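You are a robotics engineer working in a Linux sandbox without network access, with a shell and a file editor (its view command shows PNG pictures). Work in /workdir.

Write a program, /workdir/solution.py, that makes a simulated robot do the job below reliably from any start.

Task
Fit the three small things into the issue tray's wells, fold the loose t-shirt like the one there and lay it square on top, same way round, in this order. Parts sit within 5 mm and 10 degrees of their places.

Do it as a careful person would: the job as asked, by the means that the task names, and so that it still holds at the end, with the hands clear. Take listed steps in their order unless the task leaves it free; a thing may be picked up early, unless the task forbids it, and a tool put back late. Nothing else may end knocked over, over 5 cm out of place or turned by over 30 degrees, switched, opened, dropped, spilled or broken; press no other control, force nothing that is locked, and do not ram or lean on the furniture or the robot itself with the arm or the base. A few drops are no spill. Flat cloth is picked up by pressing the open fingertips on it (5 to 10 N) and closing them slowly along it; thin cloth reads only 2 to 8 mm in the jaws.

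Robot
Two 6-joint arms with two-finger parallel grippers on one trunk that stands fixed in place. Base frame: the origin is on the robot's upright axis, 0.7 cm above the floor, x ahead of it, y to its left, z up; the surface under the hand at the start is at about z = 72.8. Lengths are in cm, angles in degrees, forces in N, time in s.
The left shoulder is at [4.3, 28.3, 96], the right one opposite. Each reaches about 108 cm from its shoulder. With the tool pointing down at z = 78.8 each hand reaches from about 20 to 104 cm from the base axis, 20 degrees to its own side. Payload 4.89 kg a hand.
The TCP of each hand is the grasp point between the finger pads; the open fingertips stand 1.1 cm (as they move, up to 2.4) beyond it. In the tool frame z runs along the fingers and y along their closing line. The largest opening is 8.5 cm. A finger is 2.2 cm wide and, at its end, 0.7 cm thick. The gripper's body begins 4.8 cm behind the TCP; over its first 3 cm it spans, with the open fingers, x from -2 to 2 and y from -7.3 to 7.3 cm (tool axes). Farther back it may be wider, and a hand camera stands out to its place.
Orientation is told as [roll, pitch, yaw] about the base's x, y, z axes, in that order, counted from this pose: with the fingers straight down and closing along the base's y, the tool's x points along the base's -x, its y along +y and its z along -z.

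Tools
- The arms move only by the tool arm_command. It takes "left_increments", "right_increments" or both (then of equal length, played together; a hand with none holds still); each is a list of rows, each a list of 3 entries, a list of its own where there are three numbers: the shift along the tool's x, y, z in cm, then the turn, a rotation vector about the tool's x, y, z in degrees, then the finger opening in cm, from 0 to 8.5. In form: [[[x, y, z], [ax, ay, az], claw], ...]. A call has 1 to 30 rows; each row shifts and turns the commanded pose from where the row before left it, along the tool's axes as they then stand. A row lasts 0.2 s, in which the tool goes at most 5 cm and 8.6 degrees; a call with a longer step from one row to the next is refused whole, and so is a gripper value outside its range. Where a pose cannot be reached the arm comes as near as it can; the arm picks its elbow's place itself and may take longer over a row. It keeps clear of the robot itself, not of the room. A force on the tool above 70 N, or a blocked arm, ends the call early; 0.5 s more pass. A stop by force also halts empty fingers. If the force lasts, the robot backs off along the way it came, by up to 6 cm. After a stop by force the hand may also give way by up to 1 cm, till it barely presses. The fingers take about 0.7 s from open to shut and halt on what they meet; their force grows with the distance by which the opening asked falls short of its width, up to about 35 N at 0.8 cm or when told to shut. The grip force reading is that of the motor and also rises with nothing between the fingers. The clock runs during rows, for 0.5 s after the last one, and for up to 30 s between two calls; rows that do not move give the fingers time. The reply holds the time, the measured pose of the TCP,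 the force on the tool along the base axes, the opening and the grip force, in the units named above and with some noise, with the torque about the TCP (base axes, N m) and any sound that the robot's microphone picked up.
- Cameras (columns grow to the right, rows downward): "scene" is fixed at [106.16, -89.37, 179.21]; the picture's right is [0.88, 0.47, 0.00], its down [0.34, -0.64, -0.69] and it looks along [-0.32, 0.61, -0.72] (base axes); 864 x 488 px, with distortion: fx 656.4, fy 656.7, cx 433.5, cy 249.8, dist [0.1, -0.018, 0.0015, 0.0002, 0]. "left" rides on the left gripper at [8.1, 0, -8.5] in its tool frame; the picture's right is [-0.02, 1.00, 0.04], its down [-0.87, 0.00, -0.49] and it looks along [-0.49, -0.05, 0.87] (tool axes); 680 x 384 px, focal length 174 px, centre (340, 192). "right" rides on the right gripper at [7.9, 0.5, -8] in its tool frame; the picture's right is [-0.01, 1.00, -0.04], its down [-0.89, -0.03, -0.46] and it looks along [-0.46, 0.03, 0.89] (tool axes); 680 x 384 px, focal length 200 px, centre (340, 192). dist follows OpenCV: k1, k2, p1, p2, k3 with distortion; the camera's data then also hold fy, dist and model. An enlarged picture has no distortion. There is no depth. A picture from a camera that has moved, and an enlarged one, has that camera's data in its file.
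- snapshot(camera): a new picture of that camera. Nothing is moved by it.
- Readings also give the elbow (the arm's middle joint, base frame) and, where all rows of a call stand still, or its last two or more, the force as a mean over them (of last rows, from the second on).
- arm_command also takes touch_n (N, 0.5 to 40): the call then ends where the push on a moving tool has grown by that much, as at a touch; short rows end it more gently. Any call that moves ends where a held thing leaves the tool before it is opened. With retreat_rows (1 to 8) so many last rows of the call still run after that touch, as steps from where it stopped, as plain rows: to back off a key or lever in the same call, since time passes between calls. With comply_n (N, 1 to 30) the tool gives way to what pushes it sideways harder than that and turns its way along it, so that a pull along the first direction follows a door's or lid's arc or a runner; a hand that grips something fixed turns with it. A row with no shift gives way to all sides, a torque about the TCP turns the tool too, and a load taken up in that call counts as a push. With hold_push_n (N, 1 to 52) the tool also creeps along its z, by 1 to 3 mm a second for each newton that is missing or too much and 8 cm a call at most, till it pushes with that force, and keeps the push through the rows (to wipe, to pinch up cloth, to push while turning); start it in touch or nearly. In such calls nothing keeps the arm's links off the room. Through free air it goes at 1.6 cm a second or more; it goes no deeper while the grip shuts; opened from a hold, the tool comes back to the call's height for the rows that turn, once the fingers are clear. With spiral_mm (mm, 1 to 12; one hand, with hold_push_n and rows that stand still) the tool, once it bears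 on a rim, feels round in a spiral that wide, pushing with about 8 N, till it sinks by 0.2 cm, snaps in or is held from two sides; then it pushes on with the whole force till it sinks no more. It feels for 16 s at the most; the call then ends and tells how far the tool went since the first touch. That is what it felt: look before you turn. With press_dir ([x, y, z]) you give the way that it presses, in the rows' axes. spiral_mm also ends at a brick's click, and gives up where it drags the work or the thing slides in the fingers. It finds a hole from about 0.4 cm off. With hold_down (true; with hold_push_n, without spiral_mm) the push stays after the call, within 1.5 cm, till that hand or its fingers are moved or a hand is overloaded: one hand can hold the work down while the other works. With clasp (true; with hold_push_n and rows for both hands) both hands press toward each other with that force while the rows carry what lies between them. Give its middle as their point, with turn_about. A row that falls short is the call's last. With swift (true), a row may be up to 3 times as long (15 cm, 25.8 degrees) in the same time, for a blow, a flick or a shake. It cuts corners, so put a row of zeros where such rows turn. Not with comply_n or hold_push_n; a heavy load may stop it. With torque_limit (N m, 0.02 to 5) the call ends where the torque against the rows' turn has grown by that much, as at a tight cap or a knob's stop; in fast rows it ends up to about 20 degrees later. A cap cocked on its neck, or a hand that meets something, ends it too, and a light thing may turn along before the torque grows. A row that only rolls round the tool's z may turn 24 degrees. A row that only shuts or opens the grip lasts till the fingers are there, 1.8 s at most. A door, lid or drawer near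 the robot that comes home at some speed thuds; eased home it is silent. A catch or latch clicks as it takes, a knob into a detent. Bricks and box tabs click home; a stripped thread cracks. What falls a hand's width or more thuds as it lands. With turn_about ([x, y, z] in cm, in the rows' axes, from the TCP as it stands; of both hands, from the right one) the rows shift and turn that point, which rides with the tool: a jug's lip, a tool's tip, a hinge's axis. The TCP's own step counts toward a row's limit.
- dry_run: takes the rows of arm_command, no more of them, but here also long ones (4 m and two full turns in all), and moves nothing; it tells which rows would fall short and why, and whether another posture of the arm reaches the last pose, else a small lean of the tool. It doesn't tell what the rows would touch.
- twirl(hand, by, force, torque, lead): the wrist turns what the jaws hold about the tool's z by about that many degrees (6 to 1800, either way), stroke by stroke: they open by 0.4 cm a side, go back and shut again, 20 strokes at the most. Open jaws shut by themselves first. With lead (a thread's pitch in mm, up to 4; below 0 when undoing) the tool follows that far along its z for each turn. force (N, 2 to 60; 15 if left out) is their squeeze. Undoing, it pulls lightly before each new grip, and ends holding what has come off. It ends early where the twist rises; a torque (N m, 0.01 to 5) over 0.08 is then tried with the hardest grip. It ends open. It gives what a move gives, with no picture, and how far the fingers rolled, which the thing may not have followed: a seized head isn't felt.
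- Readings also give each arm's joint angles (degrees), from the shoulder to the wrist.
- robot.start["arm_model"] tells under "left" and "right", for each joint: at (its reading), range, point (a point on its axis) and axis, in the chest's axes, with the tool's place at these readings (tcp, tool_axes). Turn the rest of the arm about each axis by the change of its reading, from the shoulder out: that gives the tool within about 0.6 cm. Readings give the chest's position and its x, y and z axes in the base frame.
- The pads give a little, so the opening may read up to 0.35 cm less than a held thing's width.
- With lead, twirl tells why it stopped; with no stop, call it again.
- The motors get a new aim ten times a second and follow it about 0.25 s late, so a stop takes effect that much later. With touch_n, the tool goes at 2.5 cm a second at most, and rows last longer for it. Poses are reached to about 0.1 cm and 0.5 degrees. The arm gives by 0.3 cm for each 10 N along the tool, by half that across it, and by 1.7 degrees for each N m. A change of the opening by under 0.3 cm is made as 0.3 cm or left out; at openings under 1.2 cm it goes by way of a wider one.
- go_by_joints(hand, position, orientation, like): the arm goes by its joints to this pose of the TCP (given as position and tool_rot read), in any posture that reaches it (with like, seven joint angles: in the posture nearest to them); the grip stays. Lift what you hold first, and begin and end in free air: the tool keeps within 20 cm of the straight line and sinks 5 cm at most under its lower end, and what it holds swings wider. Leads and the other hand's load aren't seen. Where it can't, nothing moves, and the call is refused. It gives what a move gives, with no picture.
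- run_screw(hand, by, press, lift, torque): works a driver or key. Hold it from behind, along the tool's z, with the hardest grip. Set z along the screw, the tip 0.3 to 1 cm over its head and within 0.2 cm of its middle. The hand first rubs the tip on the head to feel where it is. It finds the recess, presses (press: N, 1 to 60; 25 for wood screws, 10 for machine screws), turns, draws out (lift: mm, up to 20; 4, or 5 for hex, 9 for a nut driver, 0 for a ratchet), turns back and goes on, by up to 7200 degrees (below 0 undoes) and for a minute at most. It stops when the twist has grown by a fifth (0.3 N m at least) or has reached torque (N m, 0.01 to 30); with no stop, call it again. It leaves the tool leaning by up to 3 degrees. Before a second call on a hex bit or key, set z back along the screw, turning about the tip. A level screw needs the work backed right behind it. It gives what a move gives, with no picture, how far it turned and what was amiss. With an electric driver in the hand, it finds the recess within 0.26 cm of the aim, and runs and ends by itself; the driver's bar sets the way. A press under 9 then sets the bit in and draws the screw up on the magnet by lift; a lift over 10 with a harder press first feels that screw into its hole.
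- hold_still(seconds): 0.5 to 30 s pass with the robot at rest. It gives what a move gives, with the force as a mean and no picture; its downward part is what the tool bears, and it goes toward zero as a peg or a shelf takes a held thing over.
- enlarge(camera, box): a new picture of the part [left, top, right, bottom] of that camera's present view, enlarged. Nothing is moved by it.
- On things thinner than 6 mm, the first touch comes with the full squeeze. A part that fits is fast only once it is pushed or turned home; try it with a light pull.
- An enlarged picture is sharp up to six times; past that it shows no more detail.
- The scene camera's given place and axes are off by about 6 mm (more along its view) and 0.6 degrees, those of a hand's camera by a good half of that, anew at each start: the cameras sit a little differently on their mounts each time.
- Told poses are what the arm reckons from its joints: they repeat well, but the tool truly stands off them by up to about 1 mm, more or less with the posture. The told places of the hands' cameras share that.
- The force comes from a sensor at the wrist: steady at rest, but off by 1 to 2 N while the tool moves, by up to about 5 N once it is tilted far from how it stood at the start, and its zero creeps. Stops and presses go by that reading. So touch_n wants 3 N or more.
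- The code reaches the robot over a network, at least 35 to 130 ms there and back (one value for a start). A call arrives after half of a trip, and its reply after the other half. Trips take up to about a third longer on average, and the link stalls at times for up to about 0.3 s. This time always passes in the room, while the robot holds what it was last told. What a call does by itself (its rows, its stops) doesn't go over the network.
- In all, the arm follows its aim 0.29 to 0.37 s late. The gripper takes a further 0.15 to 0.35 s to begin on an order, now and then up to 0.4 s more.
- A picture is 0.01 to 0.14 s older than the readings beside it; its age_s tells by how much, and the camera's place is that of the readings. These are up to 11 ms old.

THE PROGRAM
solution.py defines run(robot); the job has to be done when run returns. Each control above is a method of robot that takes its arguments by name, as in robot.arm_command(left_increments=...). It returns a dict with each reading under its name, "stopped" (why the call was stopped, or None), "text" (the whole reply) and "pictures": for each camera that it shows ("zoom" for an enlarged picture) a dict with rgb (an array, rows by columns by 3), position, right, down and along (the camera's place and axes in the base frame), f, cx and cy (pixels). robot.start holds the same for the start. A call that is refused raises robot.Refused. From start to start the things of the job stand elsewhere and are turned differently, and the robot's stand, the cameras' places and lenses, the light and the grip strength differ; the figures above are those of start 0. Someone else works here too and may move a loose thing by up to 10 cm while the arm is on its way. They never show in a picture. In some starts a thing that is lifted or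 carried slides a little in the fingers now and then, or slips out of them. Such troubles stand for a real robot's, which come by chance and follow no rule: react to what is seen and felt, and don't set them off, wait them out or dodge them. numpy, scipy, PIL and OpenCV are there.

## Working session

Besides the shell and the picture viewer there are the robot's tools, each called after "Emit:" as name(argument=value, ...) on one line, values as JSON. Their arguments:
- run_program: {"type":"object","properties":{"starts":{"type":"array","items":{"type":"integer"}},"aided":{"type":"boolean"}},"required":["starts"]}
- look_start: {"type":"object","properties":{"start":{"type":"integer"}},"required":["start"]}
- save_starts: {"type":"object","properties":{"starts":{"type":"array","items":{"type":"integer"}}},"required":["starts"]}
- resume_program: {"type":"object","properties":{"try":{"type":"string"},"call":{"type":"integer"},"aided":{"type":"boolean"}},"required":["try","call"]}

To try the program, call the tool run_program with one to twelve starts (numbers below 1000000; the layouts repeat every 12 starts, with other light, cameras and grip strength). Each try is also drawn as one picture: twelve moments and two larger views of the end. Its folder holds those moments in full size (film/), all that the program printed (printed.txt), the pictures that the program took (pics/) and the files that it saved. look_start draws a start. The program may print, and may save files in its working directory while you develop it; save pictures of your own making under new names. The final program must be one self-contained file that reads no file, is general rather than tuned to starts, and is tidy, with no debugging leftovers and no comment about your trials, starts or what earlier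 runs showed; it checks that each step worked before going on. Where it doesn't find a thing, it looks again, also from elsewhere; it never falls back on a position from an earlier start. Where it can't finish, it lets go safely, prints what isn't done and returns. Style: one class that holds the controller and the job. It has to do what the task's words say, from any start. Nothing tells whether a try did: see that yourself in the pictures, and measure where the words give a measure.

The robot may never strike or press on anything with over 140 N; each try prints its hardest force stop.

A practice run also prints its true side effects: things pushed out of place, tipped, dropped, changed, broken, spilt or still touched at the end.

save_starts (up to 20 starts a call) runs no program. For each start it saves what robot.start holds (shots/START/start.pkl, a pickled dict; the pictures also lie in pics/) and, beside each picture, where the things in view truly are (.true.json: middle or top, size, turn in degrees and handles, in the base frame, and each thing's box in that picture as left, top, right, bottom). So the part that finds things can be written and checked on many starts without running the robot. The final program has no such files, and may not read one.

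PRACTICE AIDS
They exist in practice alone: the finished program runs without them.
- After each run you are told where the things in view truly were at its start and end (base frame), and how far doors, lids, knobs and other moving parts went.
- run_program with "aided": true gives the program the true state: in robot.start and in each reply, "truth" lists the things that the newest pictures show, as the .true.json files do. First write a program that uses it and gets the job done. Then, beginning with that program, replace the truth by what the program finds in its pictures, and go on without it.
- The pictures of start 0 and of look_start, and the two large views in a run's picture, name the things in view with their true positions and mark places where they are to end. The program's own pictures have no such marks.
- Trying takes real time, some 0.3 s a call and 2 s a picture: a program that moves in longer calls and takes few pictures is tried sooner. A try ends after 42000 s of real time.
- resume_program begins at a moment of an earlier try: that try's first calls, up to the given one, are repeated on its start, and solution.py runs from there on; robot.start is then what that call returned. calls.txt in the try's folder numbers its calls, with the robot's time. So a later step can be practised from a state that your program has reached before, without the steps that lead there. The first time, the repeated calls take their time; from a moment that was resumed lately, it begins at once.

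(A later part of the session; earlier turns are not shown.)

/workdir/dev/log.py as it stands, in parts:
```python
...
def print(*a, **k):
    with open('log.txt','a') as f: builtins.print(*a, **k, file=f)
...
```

View /workdir/runs/040_start48011/film.png

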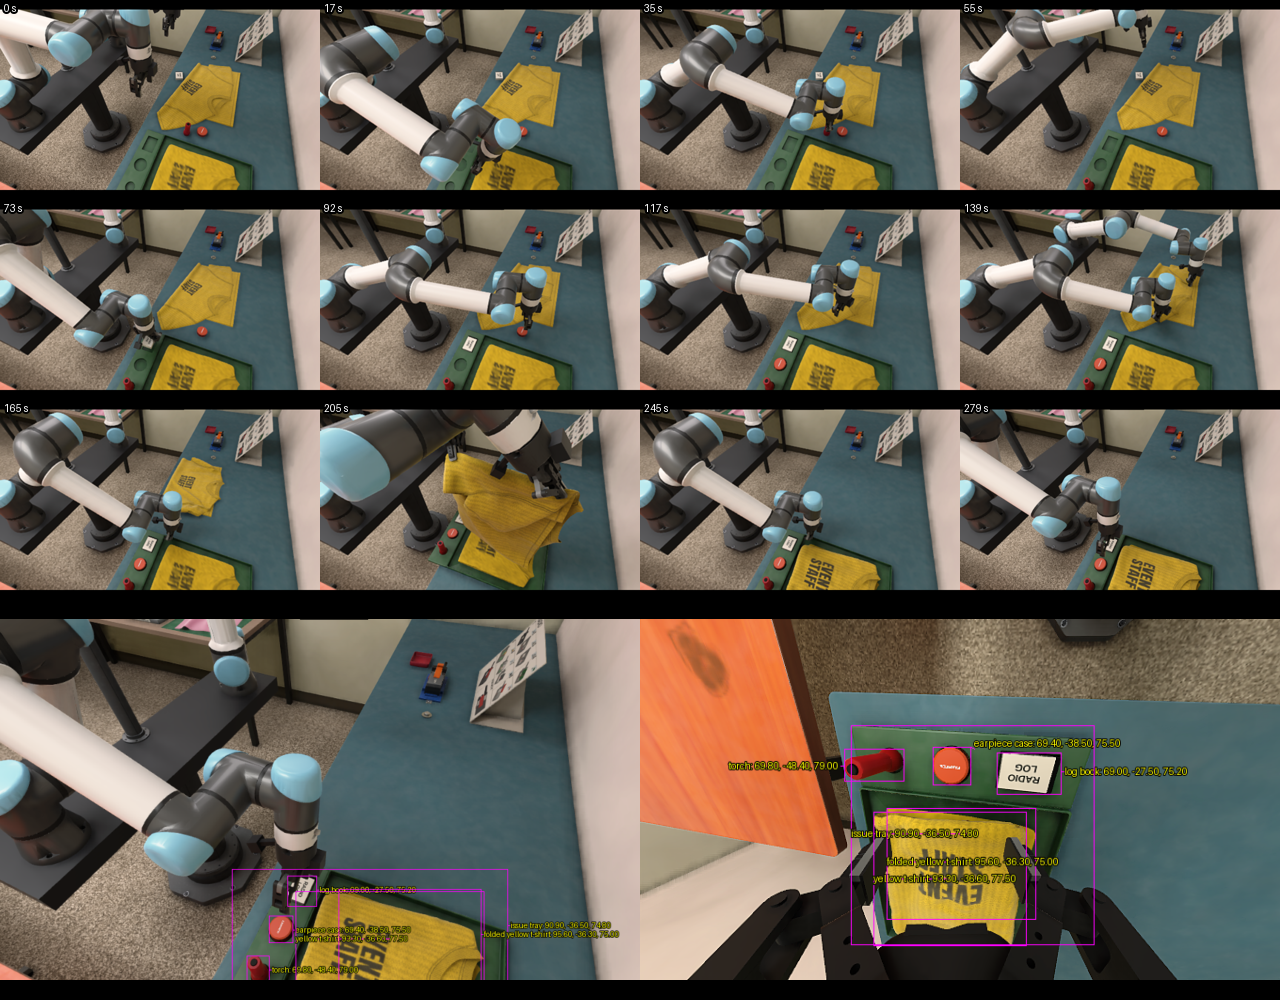

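Emit:
run_program(starts=[712344,95317,530426,268815,843160,174629,609714,387451,926108,451233,60874,778895], aided=false)

```text
start 712344: the program ran to its end; ended at 271 s after 158 calls; force stops 0; side effects: none; picture: runs/041_start712344/film.png
truly, at the start (base frame, cm): log book middle [69.2, 30.0, 73.7], turned -82.0 degrees; earpiece case middle [94.9, -23.9, 74.0], turned -130.0 degrees; torch middle [85.1, -25.2, 77.5], turned -109.0 degrees; yellow t-shirt middle [86.3, 11.0, 73.3], its own corners (two of the hem, then the upper outer ends) [[110.0, 36.6, 73.0], [105.1, -12.9, 73.0], [70.3, -24.4, 73.1], [103.9, 39.1, 73.1]], the middle of its top edge [98.7, 1.0, 73.4], 61% lying open; issue tray middle [85.1, -47.3, 73.9], turned -96.0 degrees; folded yellow t-shirt middle [89.7, -47.7, 74.2]
truly, at the end (base frame, cm): log book middle [64.7, -35.3, 74.3], turned -96.0 degrees; earpiece case middle [63.7, -46.2, 74.6], turned -94.0 degrees; torch middle [62.7, -56.2, 78.1], turned -109.0 degrees; yellow t-shirt middle [88.2, -47.7, 76.3], its own corners (two of the hem, then the upper outer ends) [[103.4, -50.3, 75.3], [103.6, -52.0, 75.4], [92.4, -40.8, 76.1], [92.4, -54.6, 75.2]], the middle of its top edge [105.4, -49.6, 75.9], 26% lying open; issue tray middle [85.2, -47.4, 73.9], turned -96.0 degrees; folded yellow t-shirt middle [89.8, -47.9, 74.1]
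The job is done.

start 95317: the program ran to its end; ended at 267 s after 158 calls; force stops 0; side effects: none; picture: runs/041_start95317/film.png
truly, at the start (base frame, cm): log book middle [65.4, 26.2, 75.1], turned -97.0 degrees; earpiece case middle [93.4, -15.5, 75.4], turned -85.0 degrees; torch middle [80.3, -20.1, 78.8], turned -106.0 degrees; yellow t-shirt middle [84.3, 16.3, 74.7], its own corners (two of the hem, then the upper outer ends) [[106.5, 43.3, 74.4], [104.5, -6.4, 74.4], [70.4, -19.9, 74.5], [100.2, 45.5, 74.5]], the middle of its top edge [97.3, 7.1, 74.8], 61% lying open; issue tray middle [86.6, -41.9, 75.3], turned -92.0 degrees; folded yellow t-shirt middle [91.2, -42.1, 75.5]; new speaker middle [85.9, 62.0, 74.8], turned -75.0 degrees
truly, at the end (base frame, cm): log book middle [65.4, -31.0, 75.7], turned -93.0 degrees; earpiece case middle [64.8, -42.0, 76.0], turned -94.0 degrees; torch middle [64.4, -52.1, 79.4], turned -106.0 degrees; yellow t-shirt middle [89.1, -42.1, 77.6], its own corners (two of the hem, then the upper outer ends) [[103.5, -44.1, 76.7], [104.8, -47.1, 76.7], [94.3, -35.5, 77.4], [93.0, -49.3, 76.6]], the middle of its top edge [106.7, -42.8, 76.7], 27% lying open; issue tray middle [86.5, -42.0, 75.3], turned -93.0 degrees; folded yellow t-shirt middle [91.1, -42.2, 75.5]
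The job is done.

start 530426: the program ran to its end; ended at 246 s after 149 calls; force stops 0; side effects: none; picture: runs/041_start530426/film.png
truly, at the start (base frame, cm): log book middle [66.8, 20.0, 74.4], turned -89.0 degrees; earpiece case middle [89.8, -24.7, 74.7], turned -105.0 degrees; torch middle [82.9, -30.4, 78.1], turned -94.0 degrees; yellow t-shirt middle [85.5, 6.5, 73.9], its own corners (two of the hem, then the upper outer ends) [[110.6, 30.8, 73.7], [103.0, -18.4, 73.7], [67.6, -27.9, 73.8], [104.6, 33.6, 73.8]], the middle of its top edge [97.4, -4.2, 74.1], 61% lying open; issue tray middle [81.1, -51.7, 74.6], turned -99.0 degrees
truly, at the end (base frame, cm): log book middle [61.3, -38.6, 75.0], turned -98.0 degrees; earpiece case middle [59.7, -49.5, 75.3], turned -99.0 degrees; torch middle [58.2, -59.4, 78.7], turned -94.0 degrees; yellow t-shirt middle [84.9, -52.1, 76.9], its own corners (two of the hem, then the upper outer ends) [[100.6, -54.0, 76.0], [101.5, -60.0, 75.9], [88.2, -46.3, 76.7], [89.6, -59.0, 75.9]], the middle of its top edge [101.7, -55.7, 77.3], 27% lying open; issue tray middle [81.2, -51.7, 74.6], turned -99.0 degrees; folded yellow t-shirt middle [85.7, -52.4, 74.8]
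The job is done.

start 268815: the program ran to its end; ended at 263 s after 149 calls; force stops 0; side effects: none; picture: runs/041_start268815/film.png
truly, at the start (base frame, cm): log book middle [70.0, 30.8, 74.4], turned -92.0 degrees; earpiece case middle [93.0, -20.7, 74.7], turned -58.0 degrees; torch middle [85.4, -22.4, 78.1], turned -106.0 degrees; yellow t-shirt middle [86.6, 10.9, 73.9], its own corners (two of the hem, then the upper outer ends) [[109.6, 37.3, 73.7], [106.1, -12.4, 73.7], [71.6, -24.8, 73.8], [103.4, 39.6, 73.8]], the middle of its top edge [99.3, 1.3, 74.1], 61% lying open; issue tray middle [87.0, -47.3, 74.6], turned -94.0 degrees
truly, at the end (base frame, cm): log book middle [66.2, -35.6, 75.0], turned -94.0 degrees; earpiece case middle [65.4, -46.7, 75.3], turned -96.0 degrees; torch middle [64.7, -56.6, 78.7], turned -111.0 degrees; yellow t-shirt middle [90.1, -47.3, 77.0], its own corners (two of the hem, then the upper outer ends) [[105.5, -49.2, 76.0], [105.4, -52.5, 75.9], [94.1, -41.0, 76.7], [95.1, -53.7, 75.9]], the middle of its top edge [107.6, -49.2, 77.4], 28% lying open; issue tray middle [86.9, -47.3, 74.6], turned -94.0 degrees; folded yellow t-shirt middle [91.6, -47.6, 74.8]; new speaker middle [80.2, 53.3, 74.1], turned -141.0 degrees
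The job is done.

start 843160: the program ran to its end; ended at 260 s after 158 calls; force stops 0; side effects: none; picture: runs/041_start843160/film.png
truly, at the start (base frame, cm): log book middle [65.4, 29.3, 73.5], turned -78.0 degrees; earpiece case middle [95.2, -19.6, 73.8], turned -79.0 degrees; torch middle [86.1, -20.9, 77.3], turned -125.0 degrees; yellow t-shirt middle [85.5, 14.5, 73.1], its own corners (two of the hem, then the upper outer ends) [[107.2, 41.9, 72.8], [106.1, -7.8, 72.8], [72.2, -21.9, 72.9], [100.9, 43.9, 72.9]], the middle of its top edge [98.6, 5.5, 73.2], 61% lying open; issue tray middle [88.7, -43.6, 73.7], turned -91.0 degrees
truly, at the end (base frame, cm): log book middle [67.4, -33.2, 74.1], turned -92.0 degrees; earpiece case middle [67.1, -44.1, 74.4], turned -91.0 degrees; torch middle [66.9, -54.2, 77.9], turned -125.0 degrees; yellow t-shirt middle [91.8, -43.7, 76.0], its own corners (two of the hem, then the upper outer ends) [[107.7, -44.0, 75.1], [107.3, -48.6, 75.1], [95.7, -36.7, 75.9], [96.7, -50.0, 75.0]], the middle of its top edge [109.1, -44.3, 76.1], 27% lying open; issue tray middle [88.8, -43.6, 73.7], turned -91.0 degrees; folded yellow t-shirt middle [93.4, -43.7, 74.0]
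The job is done.

start 174629: the program ran to its end; ended at 269 s after 155 calls; force stops 0; side effects: none; picture: runs/041_start174629/film.png
truly, at the start (base frame, cm): log book middle [65.9, 7.2, 74.6], turned -101.0 degrees; earpiece case middle [82.2, -30.7, 74.9], turned -97.0 degrees; torch middle [89.7, -25.3, 78.3], turned -100.0 degrees; yellow t-shirt middle [85.1, 3.6, 74.2], its own corners (two of the hem, then the upper outer ends) [[110.1, 28.0, 73.9], [102.6, -21.2, 73.9], [67.2, -30.8, 74.0], [104.1, 30.8, 74.0]], the middle of its top edge [97.0, -7.1, 74.3], 61% lying open; issue tray middle [80.8, -54.5, 74.8], turned -99.0 degrees; folded yellow t-shirt middle [85.4, -55.2, 75.0]
truly, at the end (base frame, cm): log book middle [60.9, -41.2, 75.2], turned -99.0 degrees; earpiece case middle [59.1, -52.2, 75.5], turned -99.0 degrees; torch middle [57.6, -62.1, 78.9], turned -99.0 degrees; yellow t-shirt middle [83.3, -55.0, 77.2], its own corners (two of the hem, then the upper outer ends) [[95.7, -58.2, 76.2], [97.7, -61.9, 76.1], [88.7, -48.6, 77.0], [89.2, -63.1, 76.2]], the middle of its top edge [100.9, -58.1, 76.2], 27% lying open; issue tray middle [80.7, -54.5, 74.8], turned -99.0 degrees; folded yellow t-shirt middle [85.2, -55.2, 75.0]
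The job is done.

start 609714: the program ran to its end; ended at 330 s after 205 calls; force stops 0; side effects: none; picture: runs/041_start609714/film.png
truly, at the start (base frame, cm): log book middle [66.4, 18.5, 73.7], turned -77.0 degrees; earpiece case middle [87.8, -23.5, 74.0], turned -66.0 degrees; torch middle [93.2, -14.6, 77.4], turned -78.0 degrees; yellow t-shirt middle [85.9, 11.2, 73.2], its own corners (two of the hem, then the upper outer ends) [[108.6, 37.7, 72.9], [105.7, -11.9, 72.9], [71.3, -24.8, 73.0], [102.4, 40.0, 73.0]], the middle of its top edge [98.7, 1.6, 73.4], 61% lying open; issue tray middle [87.0, -47.1, 73.9], turned -93.0 degrees; folded yellow t-shirt middle [91.6, -47.4, 74.1]
truly, at the end (base frame, cm): log book middle [66.3, -35.7, 74.3], turned -93.0 degrees; earpiece case middle [65.4, -46.7, 74.6], turned -90.0 degrees; torch middle [64.6, -56.8, 78.0], turned -78.0 degrees; yellow t-shirt middle [89.7, -47.2, 76.4], its own corners (two of the hem, then the upper outer ends) [[104.0, -50.3, 75.3], [105.0, -50.7, 75.3], [95.0, -40.2, 76.1], [95.2, -52.8, 75.1]], the middle of its top edge [107.5, -48.7, 75.4], 26% lying open; issue tray middle [86.9, -47.1, 73.9], turned -93.0 degrees; folded yellow t-shirt middle [91.6, -47.3, 74.1]
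The job is done.

start 387451: the program ran to its end; ended at 250 s after 149 calls; force stops 0; side effects: none; picture: runs/041_start387451/film.png
truly, at the start (base frame, cm): log book middle [69.7, 28.1, 75.2], turned -89.0 degrees; earpiece case middle [92.0, -15.0, 75.5], turned -90.0 degrees; torch middle [85.8, -22.8, 79.0], turned -71.0 degrees; yellow t-shirt middle [85.8, 12.7, 74.8], its own corners (two of the hem, then the upper outer ends) [[108.4, 39.4, 74.5], [105.6, -10.3, 74.5], [71.3, -23.2, 74.6], [102.2, 41.6, 74.6]], the middle of its top edge [98.6, 3.3, 74.9], 61% lying open; issue tray middle [87.0, -45.5, 75.4], turned -93.0 degrees
truly, at the end (base frame, cm): log book middle [65.9, -34.2, 75.8], turned -94.0 degrees; earpiece case middle [65.2, -45.1, 76.1], turned -92.0 degrees; torch middle [64.7, -55.1, 79.6], turned -71.0 degrees; yellow t-shirt middle [89.9, -45.7, 77.8], its own corners (two of the hem, then the upper outer ends) [[104.7, -47.5, 76.8], [104.3, -50.1, 76.8], [94.0, -39.1, 77.9], [95.3, -51.9, 76.7]], the middle of its top edge [106.6, -46.6, 76.8], 25% lying open; issue tray middle [86.9, -45.4, 75.4], turned -93.0 degrees; folded yellow t-shirt middle [91.5, -45.7, 75.6]
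The job is done.

start 926108: the program ran to its end; ended at 262 s after 149 calls; force stops 0; side effects: none; picture: runs/041_start926108/film.png
truly, at the start (base frame, cm): log book middle [66.2, 16.4, 74.5], turned -117.0 degrees; earpiece case middle [83.2, -26.8, 74.8], turned -80.0 degrees; torch middle [91.2, -20.8, 78.2], turned -84.0 degrees; yellow t-shirt middle [84.6, 6.1, 74.0], its own corners (two of the hem, then the upper outer ends) [[108.9, 31.3, 73.7], [102.9, -18.1, 73.7], [67.9, -28.8, 73.9], [102.8, 33.9, 73.9]], the middle of its top edge [96.8, -4.1, 74.2], 61% lying open; issue tray middle [82.2, -52.1, 74.7], turned -97.0 degrees
truly, at the end (base frame, cm): log book middle [62.0, -39.7, 75.1], turned -97.0 degrees; earpiece case middle [60.6, -50.6, 75.4], turned -96.0 degrees; torch middle [59.4, -60.5, 78.8], turned -85.0 degrees; yellow t-shirt middle [85.0, -52.8, 77.0], its own corners (two of the hem, then the upper outer ends) [[100.5, -55.0, 76.0], [100.7, -56.7, 76.1], [89.7, -46.0, 76.8], [89.5, -60.0, 76.0]], the middle of its top edge [102.2, -55.1, 77.5], 27% lying open; issue tray middle [82.2, -52.2, 74.7], turned -97.0 degrees; folded yellow t-shirt middle [86.8, -52.8, 74.9]
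The job is done.

start 451233: the program ran to its end; ended at 271 s after 158 calls; force stops 0; side effects: none; picture: runs/041_start451233/film.png
truly, at the start (base frame, cm): log book middle [69.5, 24.8, 74.1], turned -126.0 degrees; earpiece case middle [94.9, -26.3, 74.4], turned -85.0 degrees; torch middle [85.6, -25.4, 77.8], turned -62.0 degrees; yellow t-shirt middle [87.0, 9.9, 73.6], its own corners (two of the hem, then the upper outer ends) [[111.1, 35.2, 73.3], [105.4, -14.3, 73.3], [70.4, -25.2, 73.4], [105.0, 37.7, 73.4]], the middle of its top edge [99.2, -0.3, 73.8], 61% lying open; issue tray middle [84.8, -48.4, 74.3], turned -97.0 degrees; folded yellow t-shirt middle [89.4, -48.9, 74.5]
truly, at the end (base frame, cm): log book middle [64.5, -36.0, 74.7], turned -96.0 degrees; earpiece case middle [63.4, -47.0, 75.0], turned -96.0 degrees; torch middle [62.3, -56.9, 78.4], turned -62.0 degrees; yellow t-shirt middle [88.1, -48.6, 76.6], its own corners (two of the hem, then the upper outer ends) [[103.5, -50.5, 75.6], [103.4, -53.9, 75.6], [92.2, -41.9, 76.6], [93.2, -55.6, 75.6]], the middle of its top edge [105.4, -50.5, 77.2], 27% lying open; issue tray middle [84.9, -48.3, 74.3], turned -96.0 degrees; folded yellow t-shirt middle [89.6, -48.7, 74.5]
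The job is done.

start 60874: the program ran to its end; ended at 267 s after 149 calls; force stops 0; side effects: none; picture: runs/041_start60874/film.png
truly, at the start (base frame, cm): log book middle [67.1, 31.0, 73.8], turned -67.0 degrees; earpiece case middle [91.8, -23.4, 74.1], turned -97.0 degrees; torch middle [92.1, -15.6, 77.5], turned -111.0 degrees; yellow t-shirt middle [85.5, 12.1, 73.3], its own corners (two of the hem, then the upper outer ends) [[108.2, 38.7, 73.0], [105.2, -11.0, 73.0], [70.8, -23.7, 73.2], [102.0, 40.9, 73.2]], the middle of its top edge [98.3, 2.6, 73.5], 61% lying open; issue tray middle [86.4, -46.1, 74.0], turned -94.0 degrees; folded yellow t-shirt middle [91.0, -46.4, 74.2]
truly, at the end (base frame, cm): log book middle [65.4, -34.7, 74.4], turned -93.0 degrees; earpiece case middle [64.8, -45.7, 74.7], turned -91.0 degrees; torch middle [64.3, -55.6, 78.1], turned -112.0 degrees; yellow t-shirt middle [89.7, -46.1, 76.2], its own corners (two of the hem, then the upper outer ends) [[107.4, -44.5, 75.4], [104.6, -49.7, 75.3], [93.5, -38.9, 76.1], [95.9, -52.8, 75.8]], the middle of its top edge [106.7, -47.1, 76.7], 27% lying open; issue tray middle [86.3, -46.0, 74.0], turned -93.0 degrees; folded yellow t-shirt middle [91.0, -46.2, 74.2]
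The job is done.

start 778895: the program ran to its end; ended at 278 s after 158 calls; force stops 0; side effects: none; picture: runs/041_start778895/film.png
truly, at the start (base frame, cm): log book middle [63.8, 29.1, 74.6], turned -67.0 degrees; earpiece case middle [91.1, -9.7, 74.9], turned -97.0 degrees; torch middle [83.7, -13.3, 78.4], turned -67.0 degrees; yellow t-shirt middle [83.7, 21.4, 74.2], its own corners (two of the hem, then the upper outer ends) [[103.5, 50.2, 73.9], [105.7, 0.4, 73.9], [72.8, -15.8, 74.0], [97.1, 51.7, 74.0]], the middle of its top edge [97.4, 13.2, 74.3], 61% lying open; issue tray middle [90.7, -36.5, 74.8], turned -88.0 degrees
truly, at the end (base frame, cm): log book middle [68.8, -27.6, 75.2], turned -88.0 degrees; earpiece case middle [69.4, -38.6, 75.5], turned -83.0 degrees; torch middle [69.7, -48.6, 79.0], turned -67.0 degrees; yellow t-shirt middle [93.7, -36.5, 77.1], its own corners (two of the hem, then the upper outer ends) [[108.8, -36.2, 76.2], [109.8, -41.8, 76.2], [97.4, -29.8, 77.0], [99.2, -41.8, 76.1]], the middle of its top edge [111.1, -36.2, 76.5], 28% lying open; issue tray middle [90.8, -36.5, 74.8], turned -87.0 degrees; folded yellow t-shirt middle [95.4, -36.3, 75.0]
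The job is done.
```

```bash
cd /workdir && python3 dev/fin.py 041 && python3 - <<'EOF'
import glob,re,numpy as np
for d in sorted(glob.glob('runs/041_start*')):
    L=[l.split() for l in open(d+'/calls.txt') if l[0].isdigit()]
    s=''.join({'arm_command':'a','enlarge':'E','hold_still':'H'}.get(l[3],'?') for l in L)
    print(d.split('start')[-1].rjust(6),re.sub(r'a+',lambda m:'' if len(m[0])==1 else str(len(m[0])),s))
D={712344:[(64.7,-35.3,74.3,-96),(63.7,-46.2,74.6,-94),(62.7,-56.2,78.1,0),(85.2,-47.4,73.9,-96)],
95317:[(65.4,-31.0,75.7,-93),(64.8,-42.0,76.0,-94),(64.4,-52.1,79.4,0),(86.5,-42.0,75.3,-93)],
530426:[(61.3,-38.6,75.0,-98),(59.7,-49.5,75.3,-99),(58.2,-59.4,78.7,0),(81.2,-51.7,74.6,-99)],
268815:[(66.2,-35.6,75.0,-94),(65.4,-46.7,75.3,-96),(64.7,-56.6,78.7,0),(86.9,-47.3,74.6,-94)],
843160:[(67.4,-33.2,74.1,-92),(67.1,-44.1,74.4,-91),(66.9,-54.2,77.9,0),(88.8,-43.6,73.7,-91)],
174629:[(60.9,-41.2,75.2,-99),(59.1,-52.2,75.5,-99),(57.6,-62.1,78.9,0),(80.7,-54.5,74.8,-99)],
609714:[(66.3,-35.7,74.3,-93),(65.4,-46.7,74.6,-90),(64.6,-56.8,78.0,0),(86.9,-47.1,73.9,-93)],
387451:[(65.9,-34.2,75.8,-94),(65.2,-45.1,76.1,-92),(64.7,-55.1,79.6,0),(86.9,-45.4,75.4,-93)],
926108:[(62.0,-39.7,75.1,-97),(60.6,-50.6,75.4,-96),(59.4,-60.5,78.8,0),(82.2,-52.2,74.7,-97)],
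451233:[(64.5,-36.0,74.7,-96),(63.4,-47.0,75.0,-96),(62.3,-56.9,78.4,0),(84.9,-48.3,74.3,-96)],
60874:[(65.4,-34.7,74.4,-93),(64.8,-45.7,74.7,-91),(64.3,-55.6,78.1,0),(86.3,-46.0,74.0,-93)],
778895:[(68.8,-27.6,75.2,-88),(69.4,-38.6,75.5,-83),(69.7,-48.6,79.0,0),(90.8,-36.5,74.8,-87)]}
W=np.array([(-21.5,10),(-21.5,-1),(-21.5,-11)])
for k,v in D.items():
    v=np.array(v); t=v[3]; a=np.radians(t[3]+90); R=np.array([[np.cos(a),-np.sin(a)],[np.sin(a),np.cos(a)]])
    print(k,'mm off wells',(np.linalg.norm((v[:3,:2]-t[:2])@R-W,axis=1)*10).round(1),'height',(v[:3,2]-t[2]).round(1),'yaw',v[:2,3]-t[3])
EOF
```

```text
60874 tray [-11.6  13.5   0.    0.2] 0.49 out near/right/far/left [-1.5  0.1  1.   0.7] size [33.6 27.8] print [-1.3 -0.1]
95317 tray [-11.7  13.4   0.    0. ] 0.6 out near/right/far/left [-0.3 -0.1  0.8 -0.1] size [34.6 26.8] print [-1.7  0.6]
174629 tray [-11.7  13.4   0.    1.2] 0.76 out near/right/far/left [ 0.7 -0.2  1.2  0.1] size [36.  26.9] print [-1.1  1. ]
268815 tray [-11.6  13.4   0.    1. ] 0.74 out near/right/far/left [-0.3  0.1  1.4  1.1] size [35.2 28.2] print [-1.3  0.4]
387451 tray [-11.8  13.1   0.    1. ] 0.7 out near/right/far/left [-0.3  0.1  0.6 -0.1] size [34.4 27. ] print [-1.5  0.5]
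451233 tray [-11.1  13.    0.    1.2] 0.69 out near/right/far/left [0.3 0.1 0.6 0.7] size [35.  27.8] print [-1.8  0.1]
530426 tray [-12.1  13.2   0.    0.2] 0.7 out near/right/far/left [-1.1  0.3  1.8  0.7] size [34.8 28. ] print [-1.3  0.3]
609714 tray [-11.6  13.9   0.    0. ] 0.62 out near/right/far/left [-0.3 -0.1  1.   0.1] size [34.8 27. ] print [-1.5  0.3]
712344 tray [-11.2  13.2   0.    0.2] 0.62 out near/right/far/left [-0.5 -0.5  0.6 -0.1] size [34.2 26.4] print [-1.7  0.4]
778895 tray [-11.1  13.5   0.    0.5] 0.72 out near/right/far/left [0.3 0.7 0.8 0.9] size [35.2 28.6] print [-2.1 -0.1]
843160 tray [-11.2  13.2   0.    0.8] 0.67 out near/right/far/left [-0.1  0.1  0.6  0.3] size [34.6 27.4] print [-1.8  0.2]
926108 tray [-11.1  13.7   0.    0.5] 0.66 out near/right/far/left [0.1 0.3 0.6 0.1] size [34.8 27.4] print [-2.  -0.2]
174629 3EEEEEEEEEE9EEEEEEE9EEEEEE9EEE2H5H3H9E8EEH18E9EEEEEEE
268815 3EEEEEEEEEE9EEEEEEE9EEEEEE9EEE2H3H9E8EEH18E9EEEEEEE
387451 3EEEEEEEEEE9EEEEEEE9EEEEEE9EEE2H3H9E8EEH18E9EEEEEEE
451233 3EEEEEEEEEE9EEEEEEE9EEEEEE9EEE2H3H9E8EEH18E9E8EEEEEEE
530426 3EEEEEEEEEE9EEEEEEE9EEEEEE9EEE2H3H9E8EEH18E9EEEEEEE
 60874 3EEEEEEEEEE9EEEEEEE9EEEEEE9EEE2H3H9E8EEH18E9EEEEEEE
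609714 3EEEEEEEEEE9EEEEEEE7EEEEEEEEEEEEEEEE9EEEEEE9EEE2H3H9E8EEH18E9E8E8EEEEEEE
712344 3EEEEEEEEEE9EEEEEEE9EEEEEE9EEE2H3H9E8EEH18E9E8EEEEEEE
778895 3EEEEEEEEEE9EEEEEEE9EEEEEE9EEE2H3H9E8EEH18E9E8EEEEEEE
843160 3EEEEEEEEEE9EEEEEEE9EEEEEE9EEE2H3H9E8EEH18E9E8EEEEEEE
926108 3EEEEEEEEEE9EEEEEEE9EEEEEE9EEE2H3H9E8EEH18E9EEEEEEE
 95317 3EEEEEEEEEE9EEEEEEE9EEEEEE9EEE2H3H9E8EEH18E9E8EEEEEEE
712344 mm off wells [1.9 0.5 1.1] height [0.4 0.7 4.2] yaw [0. 2.]
95317 mm off wells [1.9 2.2 2.5] height [0.4 0.7 4.1] yaw [ 0. -1.]
530426 mm off wells [2.7 2.1 2. ] height [0.4 0.7 4.1] yaw [1. 0.]
268815 mm off wells [2.3 1.  1.7] height [0.4 0.7 4.1] yaw [ 0. -2.]
843160 mm off wells [0.8 2.2 2.1] height [0.4 0.7 4.2] yaw [-1.  0.]
174629 mm off wells [1.4 2.2 1.7] height [0.4 0.7 4.1] yaw [0. 0.]
609714 mm off wells [4.5 2.7 3. ] height [0.4 0.7 4.1] yaw [0. 3.]
387451 mm off wells [1.  2.5 2.2] height [0.4 0.7 4.2] yaw [-1.  1.]
926108 mm off wells [0.9 1.4 1.2] height [0.4 0.7 4.1] yaw [0. 1.]
451233 mm off wells [1.2 0.5 1.1] height [0.4 0.7 4.1] yaw [0. 0.]
60874 mm off wells [1.9 1.7 2.6] height [0.4 0.7 4.1] yaw [0. 2.]
778895 mm off wells [0.4 0.3 2.1] height [0.4 0.7 4.2] yaw [-1.  4.]
```

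View /workdir/pics/o.png

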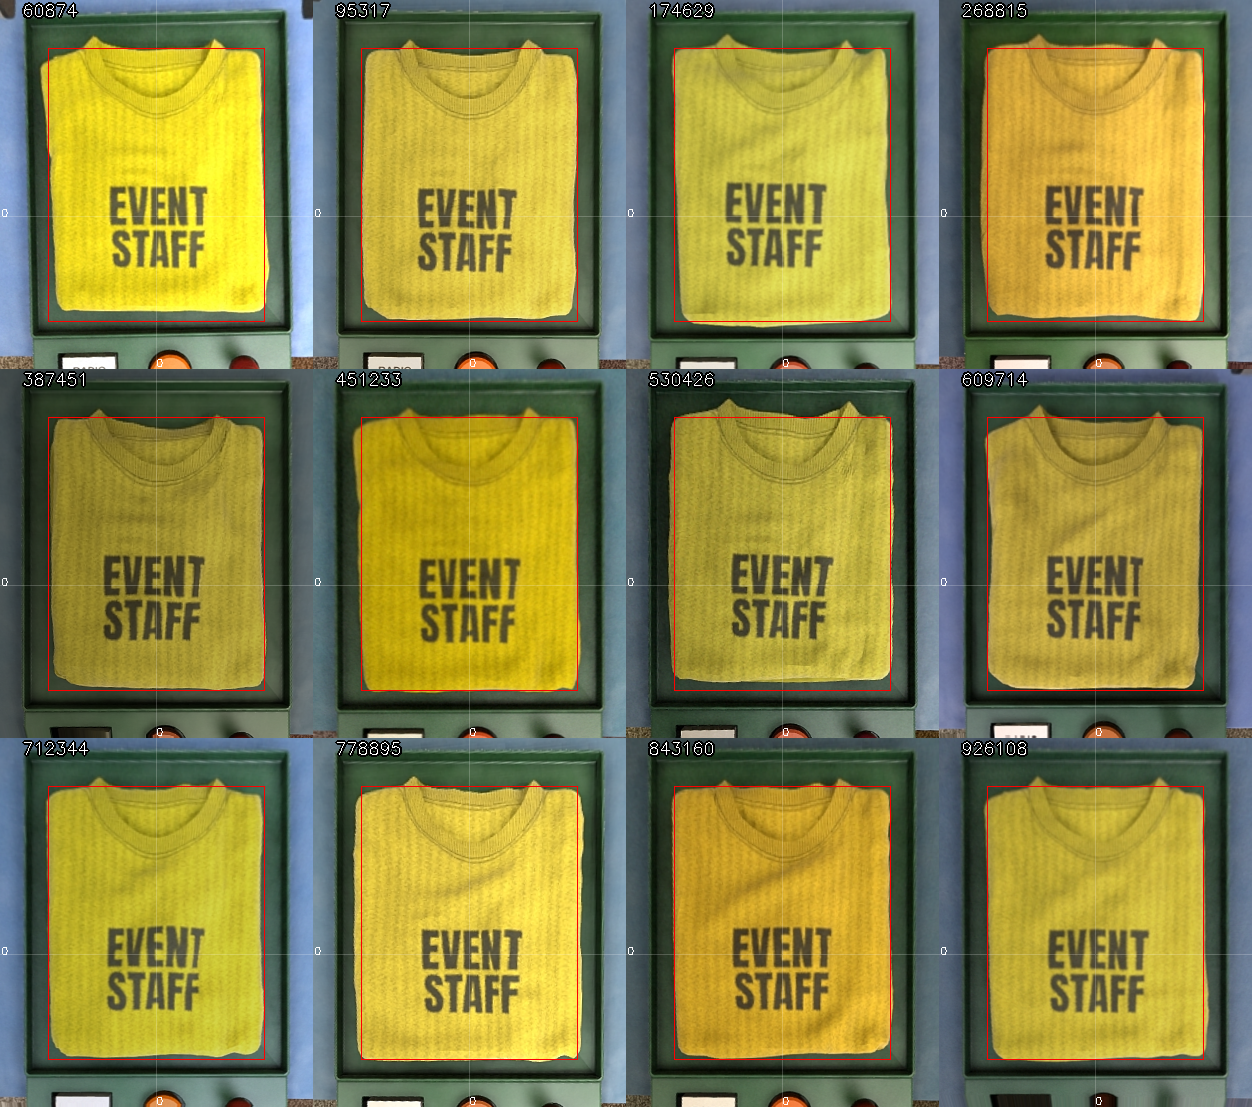

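```bash
cd /workdir && ls runs | tail -30 && cmp solution.py dev/v040.py && echo same && cat runs/041_start609714/printed.txt && ls runs/041_start609714 && sed -n 1,80p runs/041_start609714/calls.txt | cut -c1-220
```

```text
039_start138
039_start139
039_start140
039_start141
039_start142
039_start143
040_start48000
040_start48001
040_start48002
040_start48003
040_start48004
040_start48005
040_start48006
040_start48007
040_start48008
040_start48009
040_start48010
040_start48011
041_start174629
041_start268815
041_start387451
041_start451233
041_start530426
041_start60874
041_start609714
041_start712344
041_start778895
041_start843160
041_start926108
041_start95317
same
The job is done.
calls.txt
film
film.png
pics
printed.txt
solution.py
1 1.1 s arm_command
2 3.5 s arm_command
3 5.6 s arm_command
4 5.6 s enlarge
5 7.6 s arm_command
6 7.7 s enlarge
7 10.3 s arm_command
8 10.4 s enlarge
9 13.7 s arm_command
10 13.7 s enlarge
11 15.6 s arm_command
12 15.7 s enlarge
13 18.8 s arm_command
14 18.8 s enlarge
15 22.7 s arm_command
16 22.7 s enlarge
17 24.2 s arm_command
18 24.3 s enlarge
19 25.8 s arm_command
20 25.8 s enlarge
21 27.5 s arm_command
22 27.6 s enlarge
23 28.7 s arm_command
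24 31.0 s arm_command
25 32.4 s arm_command
26 36.7 s arm_command
27 37.6 s arm_command
28 39.8 s arm_command
29 41.1 s arm_command
30 42.4 s arm_command
31 44.2 s arm_command
32 44.3 s enlarge
33 45.8 s arm_command
34 45.8 s enlarge
35 48.5 s arm_command
36 48.6 s enlarge
37 52.7 s arm_command
38 52.7 s enlarge
39 55.8 s arm_command
40 55.9 s enlarge
41 57.4 s arm_command
42 57.4 s enlarge
43 60.9 s arm_command
44 60.9 s enlarge
45 62.0 s arm_command
46 64.4 s arm_command
47 65.9 s arm_command
48 70.2 s arm_command
49 72.6 s arm_command
50 73.8 s arm_command
51 76.9 s arm_command
52 77.0 s enlarge
53 78.5 s arm_command
54 78.5 s enlarge
55 80.1 s arm_command
56 80.2 s enlarge
57 81.8 s arm_command
58 81.8 s enlarge
59 83.8 s arm_command
60 83.9 s enlarge
61 85.5 s arm_command
62 85.5 s enlarge
63 87.4 s arm_command
64 87.4 s enlarge
65 88.9 s arm_command
66 89.0 s enlarge
67 92.2 s arm_command
68 92.2 s enlarge
69 95.5 s arm_command
70 95.6 s enlarge
71 98.8 s arm_command
72 98.9 s enlarge
73 101.3 s arm_command
74 101.4 s enlarge
75 104.2 s arm_command
76 104.2 s enlarge
77 106.2 s arm_command
78 106.3 s enlarge
79 107.8 s arm_command
80 107.8 s enlarge
```

View /workdir/runs/041_start609714/film.png

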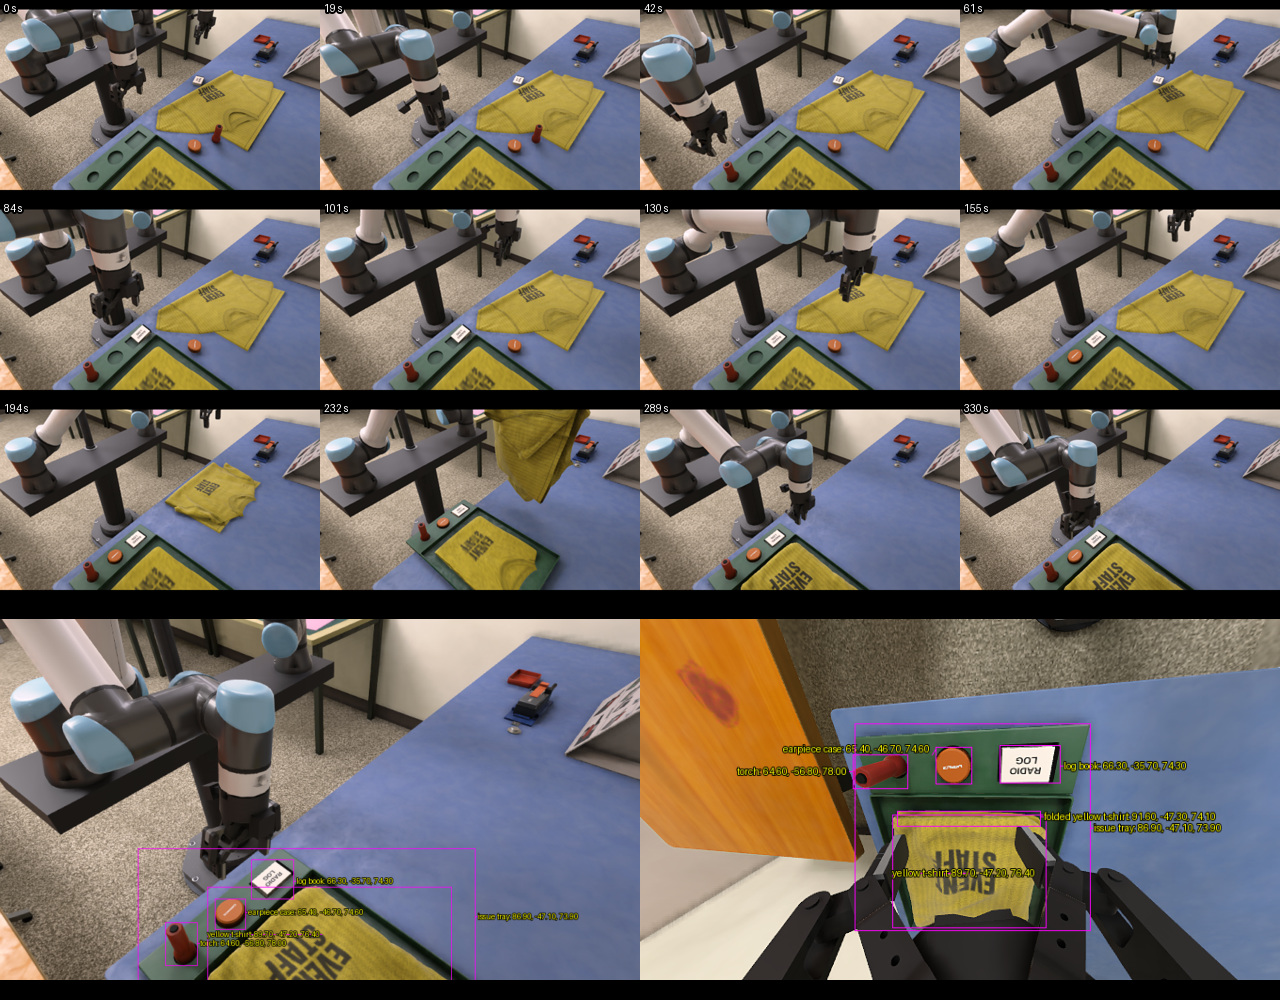

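```bash
cd /workdir && ls runs/041_start609714/pics | head -150 | tr '\n' ' '; echo; sed -n 80,110p runs/041_start609714/calls.txt; grep -n "def " solution.py; wc -l solution.py
```

```text
000_left.json 000_left.png 000_right.json 000_right.png 000_scene.json 000_scene.png 005_zoom.json 005_zoom.png 007_zoom.json 007_zoom.png 009_zoom.json 009_zoom.png 012_zoom.json 012_zoom.png 014_zoom.json 014_zoom.png 017_zoom.json 017_zoom.png 019_zoom.json 019_zoom.png 022_zoom.json 022_zoom.png 024_zoom.json 024_zoom.png 026_zoom.json 026_zoom.png 039_zoom.json 039_zoom.png 041_zoom.json 041_zoom.png 044_zoom.json 044_zoom.png 046_zoom.json 046_zoom.png 049_zoom.json 049_zoom.png 051_zoom.json 051_zoom.png 054_zoom.json 054_zoom.png 064_zoom.json 064_zoom.png 067_zoom.json 067_zoom.png 069_zoom.json 069_zoom.png 071_zoom.json 071_zoom.png 074_zoom.json 074_zoom.png 076_zoom.json 076_zoom.png 078_zoom.json 078_zoom.png 081_zoom.json 081_zoom.png 083_zoom.json 083_zoom.png 086_zoom.json 086_zoom.png 088_zoom.json 088_zoom.png 091_zoom.json 091_zoom.png 093_zoom.json 093_zoom.png 095_zoom.json 095_zoom.png 098_zoom.json 098_zoom.png 100_zoom.json 100_zoom.png 112_zoom.json 112_zoom.png 114_zoom.json 114_zoom.png 117_zoom.json 117_zoom.png 119_zoom.json 119_zoom.png 121_zoom.json 121_zoom.png 123_zoom.json 123_zoom.png 135_zoom.json 135_zoom.png 137_zoom.json 137_zoom.png 140_zoom.json 140_zoom.png 161_zoom.json 161_zoom.png 171_zoom.json 171_zoom.png 173_zoom.json 173_zoom.png 198_zoom.json 198_zoom.png 209_zoom.json 209_zoom.png 219_zoom.json 219_zoom.png 229_zoom.json 229_zoom.png 231_zoom.json 231_zoom.png 234_zoom.json 234_zoom.png 236_zoom.json 236_zoom.png 238_zoom.json 238_zoom.png 240_zoom.json 240_zoom.png 242_zoom.json 242_zoom.png 
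80 107.8 s enlarge
81 110.8 s arm_command
82 110.9 s enlarge
83 112.0 s arm_command
84 114.3 s arm_command
85 115.7 s arm_command
86 117.0 s arm_command
87 117.9 s arm_command
88 120.1 s arm_command
89 122.0 s arm_command
90 123.3 s arm_command
91 126.4 s arm_command
92 126.4 s enlarge
93 127.9 s arm_command
94 128.0 s enlarge
95 130.1 s arm_command
96 130.1 s enlarge
97 131.9 s arm_command
98 131.9 s enlarge
99 133.4 s arm_command
100 133.5 s enlarge
101 134.6 s arm_command
102 134.7 s enlarge
103 135.8 s arm_command
104 138.0 s arm_command
105 140.1 s arm_command
106 143.2 s arm_command
107 144.1 s arm_command
108 146.4 s arm_command
109 147.7 s arm_command
110 149.0 s arm_command
24:def turn(yaw):
29:def heading(vector):
33:def wrap(angle, period=360.0):
37:def tool_axes(pose):
42:def changed(pose, shift=(0, 0, 0), opening=None):
47:def tip_pose(tip, yaw, lean, opening):
55:def project(picture, points):
61:def on_level(picture, pixels, height):
67:def sample(picture, image, points):
73:def level_grid(middle, half_size, step):
78:def placed(points, place):
83:def settled(place):
88:def edge(corners, height=0.0, step=0.5):
99:def circle(radius, x=0.0, y=0.0):
104:def rectangle(length, width, x=0.0, y=0.0):
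108:def match_outline(picture, image, outline, middle, search, yaws, step):
127:def edge_pixels(picture, image, outline, place, span):
136:def edge_misses(picture, pixels, outline, place):
141:def colours(picture):
145:def paleness(picture):
150:def greenness(picture):
155:def yellowness(picture):
160:def orangeness(picture):
165:def redness(picture):
170:def whiteness(picture):
233:    def __init__(self, robot):
249:    def pose(self, hand):
261:    def width(self, hand):
264:    def shoulder(self, hand):
267:    def spare_reach(self, hand, pose):
278:    def outward(self, hand, point):
282:    def least_leaning(self, hand, pose_for, most):
292:    def within_reach(self, hand, pose):
300:    def send(self, hands, path, **options):
314:    def move(self, *goals, speed=22.0, **options):
337:    def go(self, *goals, **options):
342:    def lower(self, hand, pose):
349:    def rise(self, hands, height):
352:    def grip(self, hands, opening):
355:    def let_go(self, hands, opening, height=13.0):
359:    def grasp_pose(self, hand, tip, yaw, opening, lean=0.0):
365:    def park_left(self):
374:    def read_picture(self, raw):
383:    def remounted(picture, error):
388:    def viewpoint(self, target, distance, yaw=0.0, lean=(0.0, 0.0)):
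390:        def pose_for(more):
396:    def picture_of(self, middle, half_size):
407:    def look(self, middle, half_size, distance, yaw=0.0, lean=(0.0, 0.0)):
411:    def fit(self, pictures, shade, outline, guess, search, yaws, least, calibrate=False):
422:        def misses(change):
435:    def find_pile(self, spot, search, yaws):
442:    def find_wells(self, rough):
448:        def agreement(guess):
455:    def survey(self):
467:    def find_tray(self):
480:    def tray_miss(self, goal):
484:    def slide_tray(self, *route):
486:        def hold(place, opening=0):
499:    def draw_tray(self):
508:    def return_tray(self):
522:    def inspect(self, thing, guess):
537:    def still_at(self, thing, place):
544:    def find(self, name, last_seen, distance=40):
559:    def grasp_yaw(self, thing, place):
565:        def room(yaw):
572:    def grasp(self, thing, place, lean=0.0):
585:    def holds(self, thing):
588:    def turn_torch(self, place):
599:    def well(self, thing):
603:    def seating_pose(self, thing, place):
616:    def bring_to_well(self, thing, place):
629:    def is_seated(self, thing, place):
637:    def seat(self, name):
661:    def rub(self, poses, parts, push):
666:    def idle_push(self, hands):
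672:    def pinch(self, plans, yaw, push, least, most):
704:    def has_cloth(self, hand):
707:    def cloth_pose(self, hand, hold):
714:    def lead(self, *route, speed):
724:    def carry(self, *route, speed):
729:    def release(self, opening, height=13.0):
735:    def shirt_picture(self, middle, attempt):
738:    def find_shirt(self):
751:    def cloth_map(picture, middle, half_size):
766:    def find_doubled_shirt(self):
781:    def pinch_shoulder(self, hand, collar, middle):
789:    def straighten(self, collar, middle, hang_out):
796:        def holds(x, z, lean):
821:    def double_shirt(self):
831:    def fold_onto_pile(self, collar, fold, pile):
843:        def holds(x, near_y, far_y, z, place, slack=0):
855:    def pat_corners(self, pile):
863:    def lies_neatly(self, pile):
874:    def stack_shirt(self):
890:    def put_shirt_down(self):
897:    def check_wells(self):
903:    def work(self):
909:    def run(self):
923:def run(robot):
924 solution.py
```

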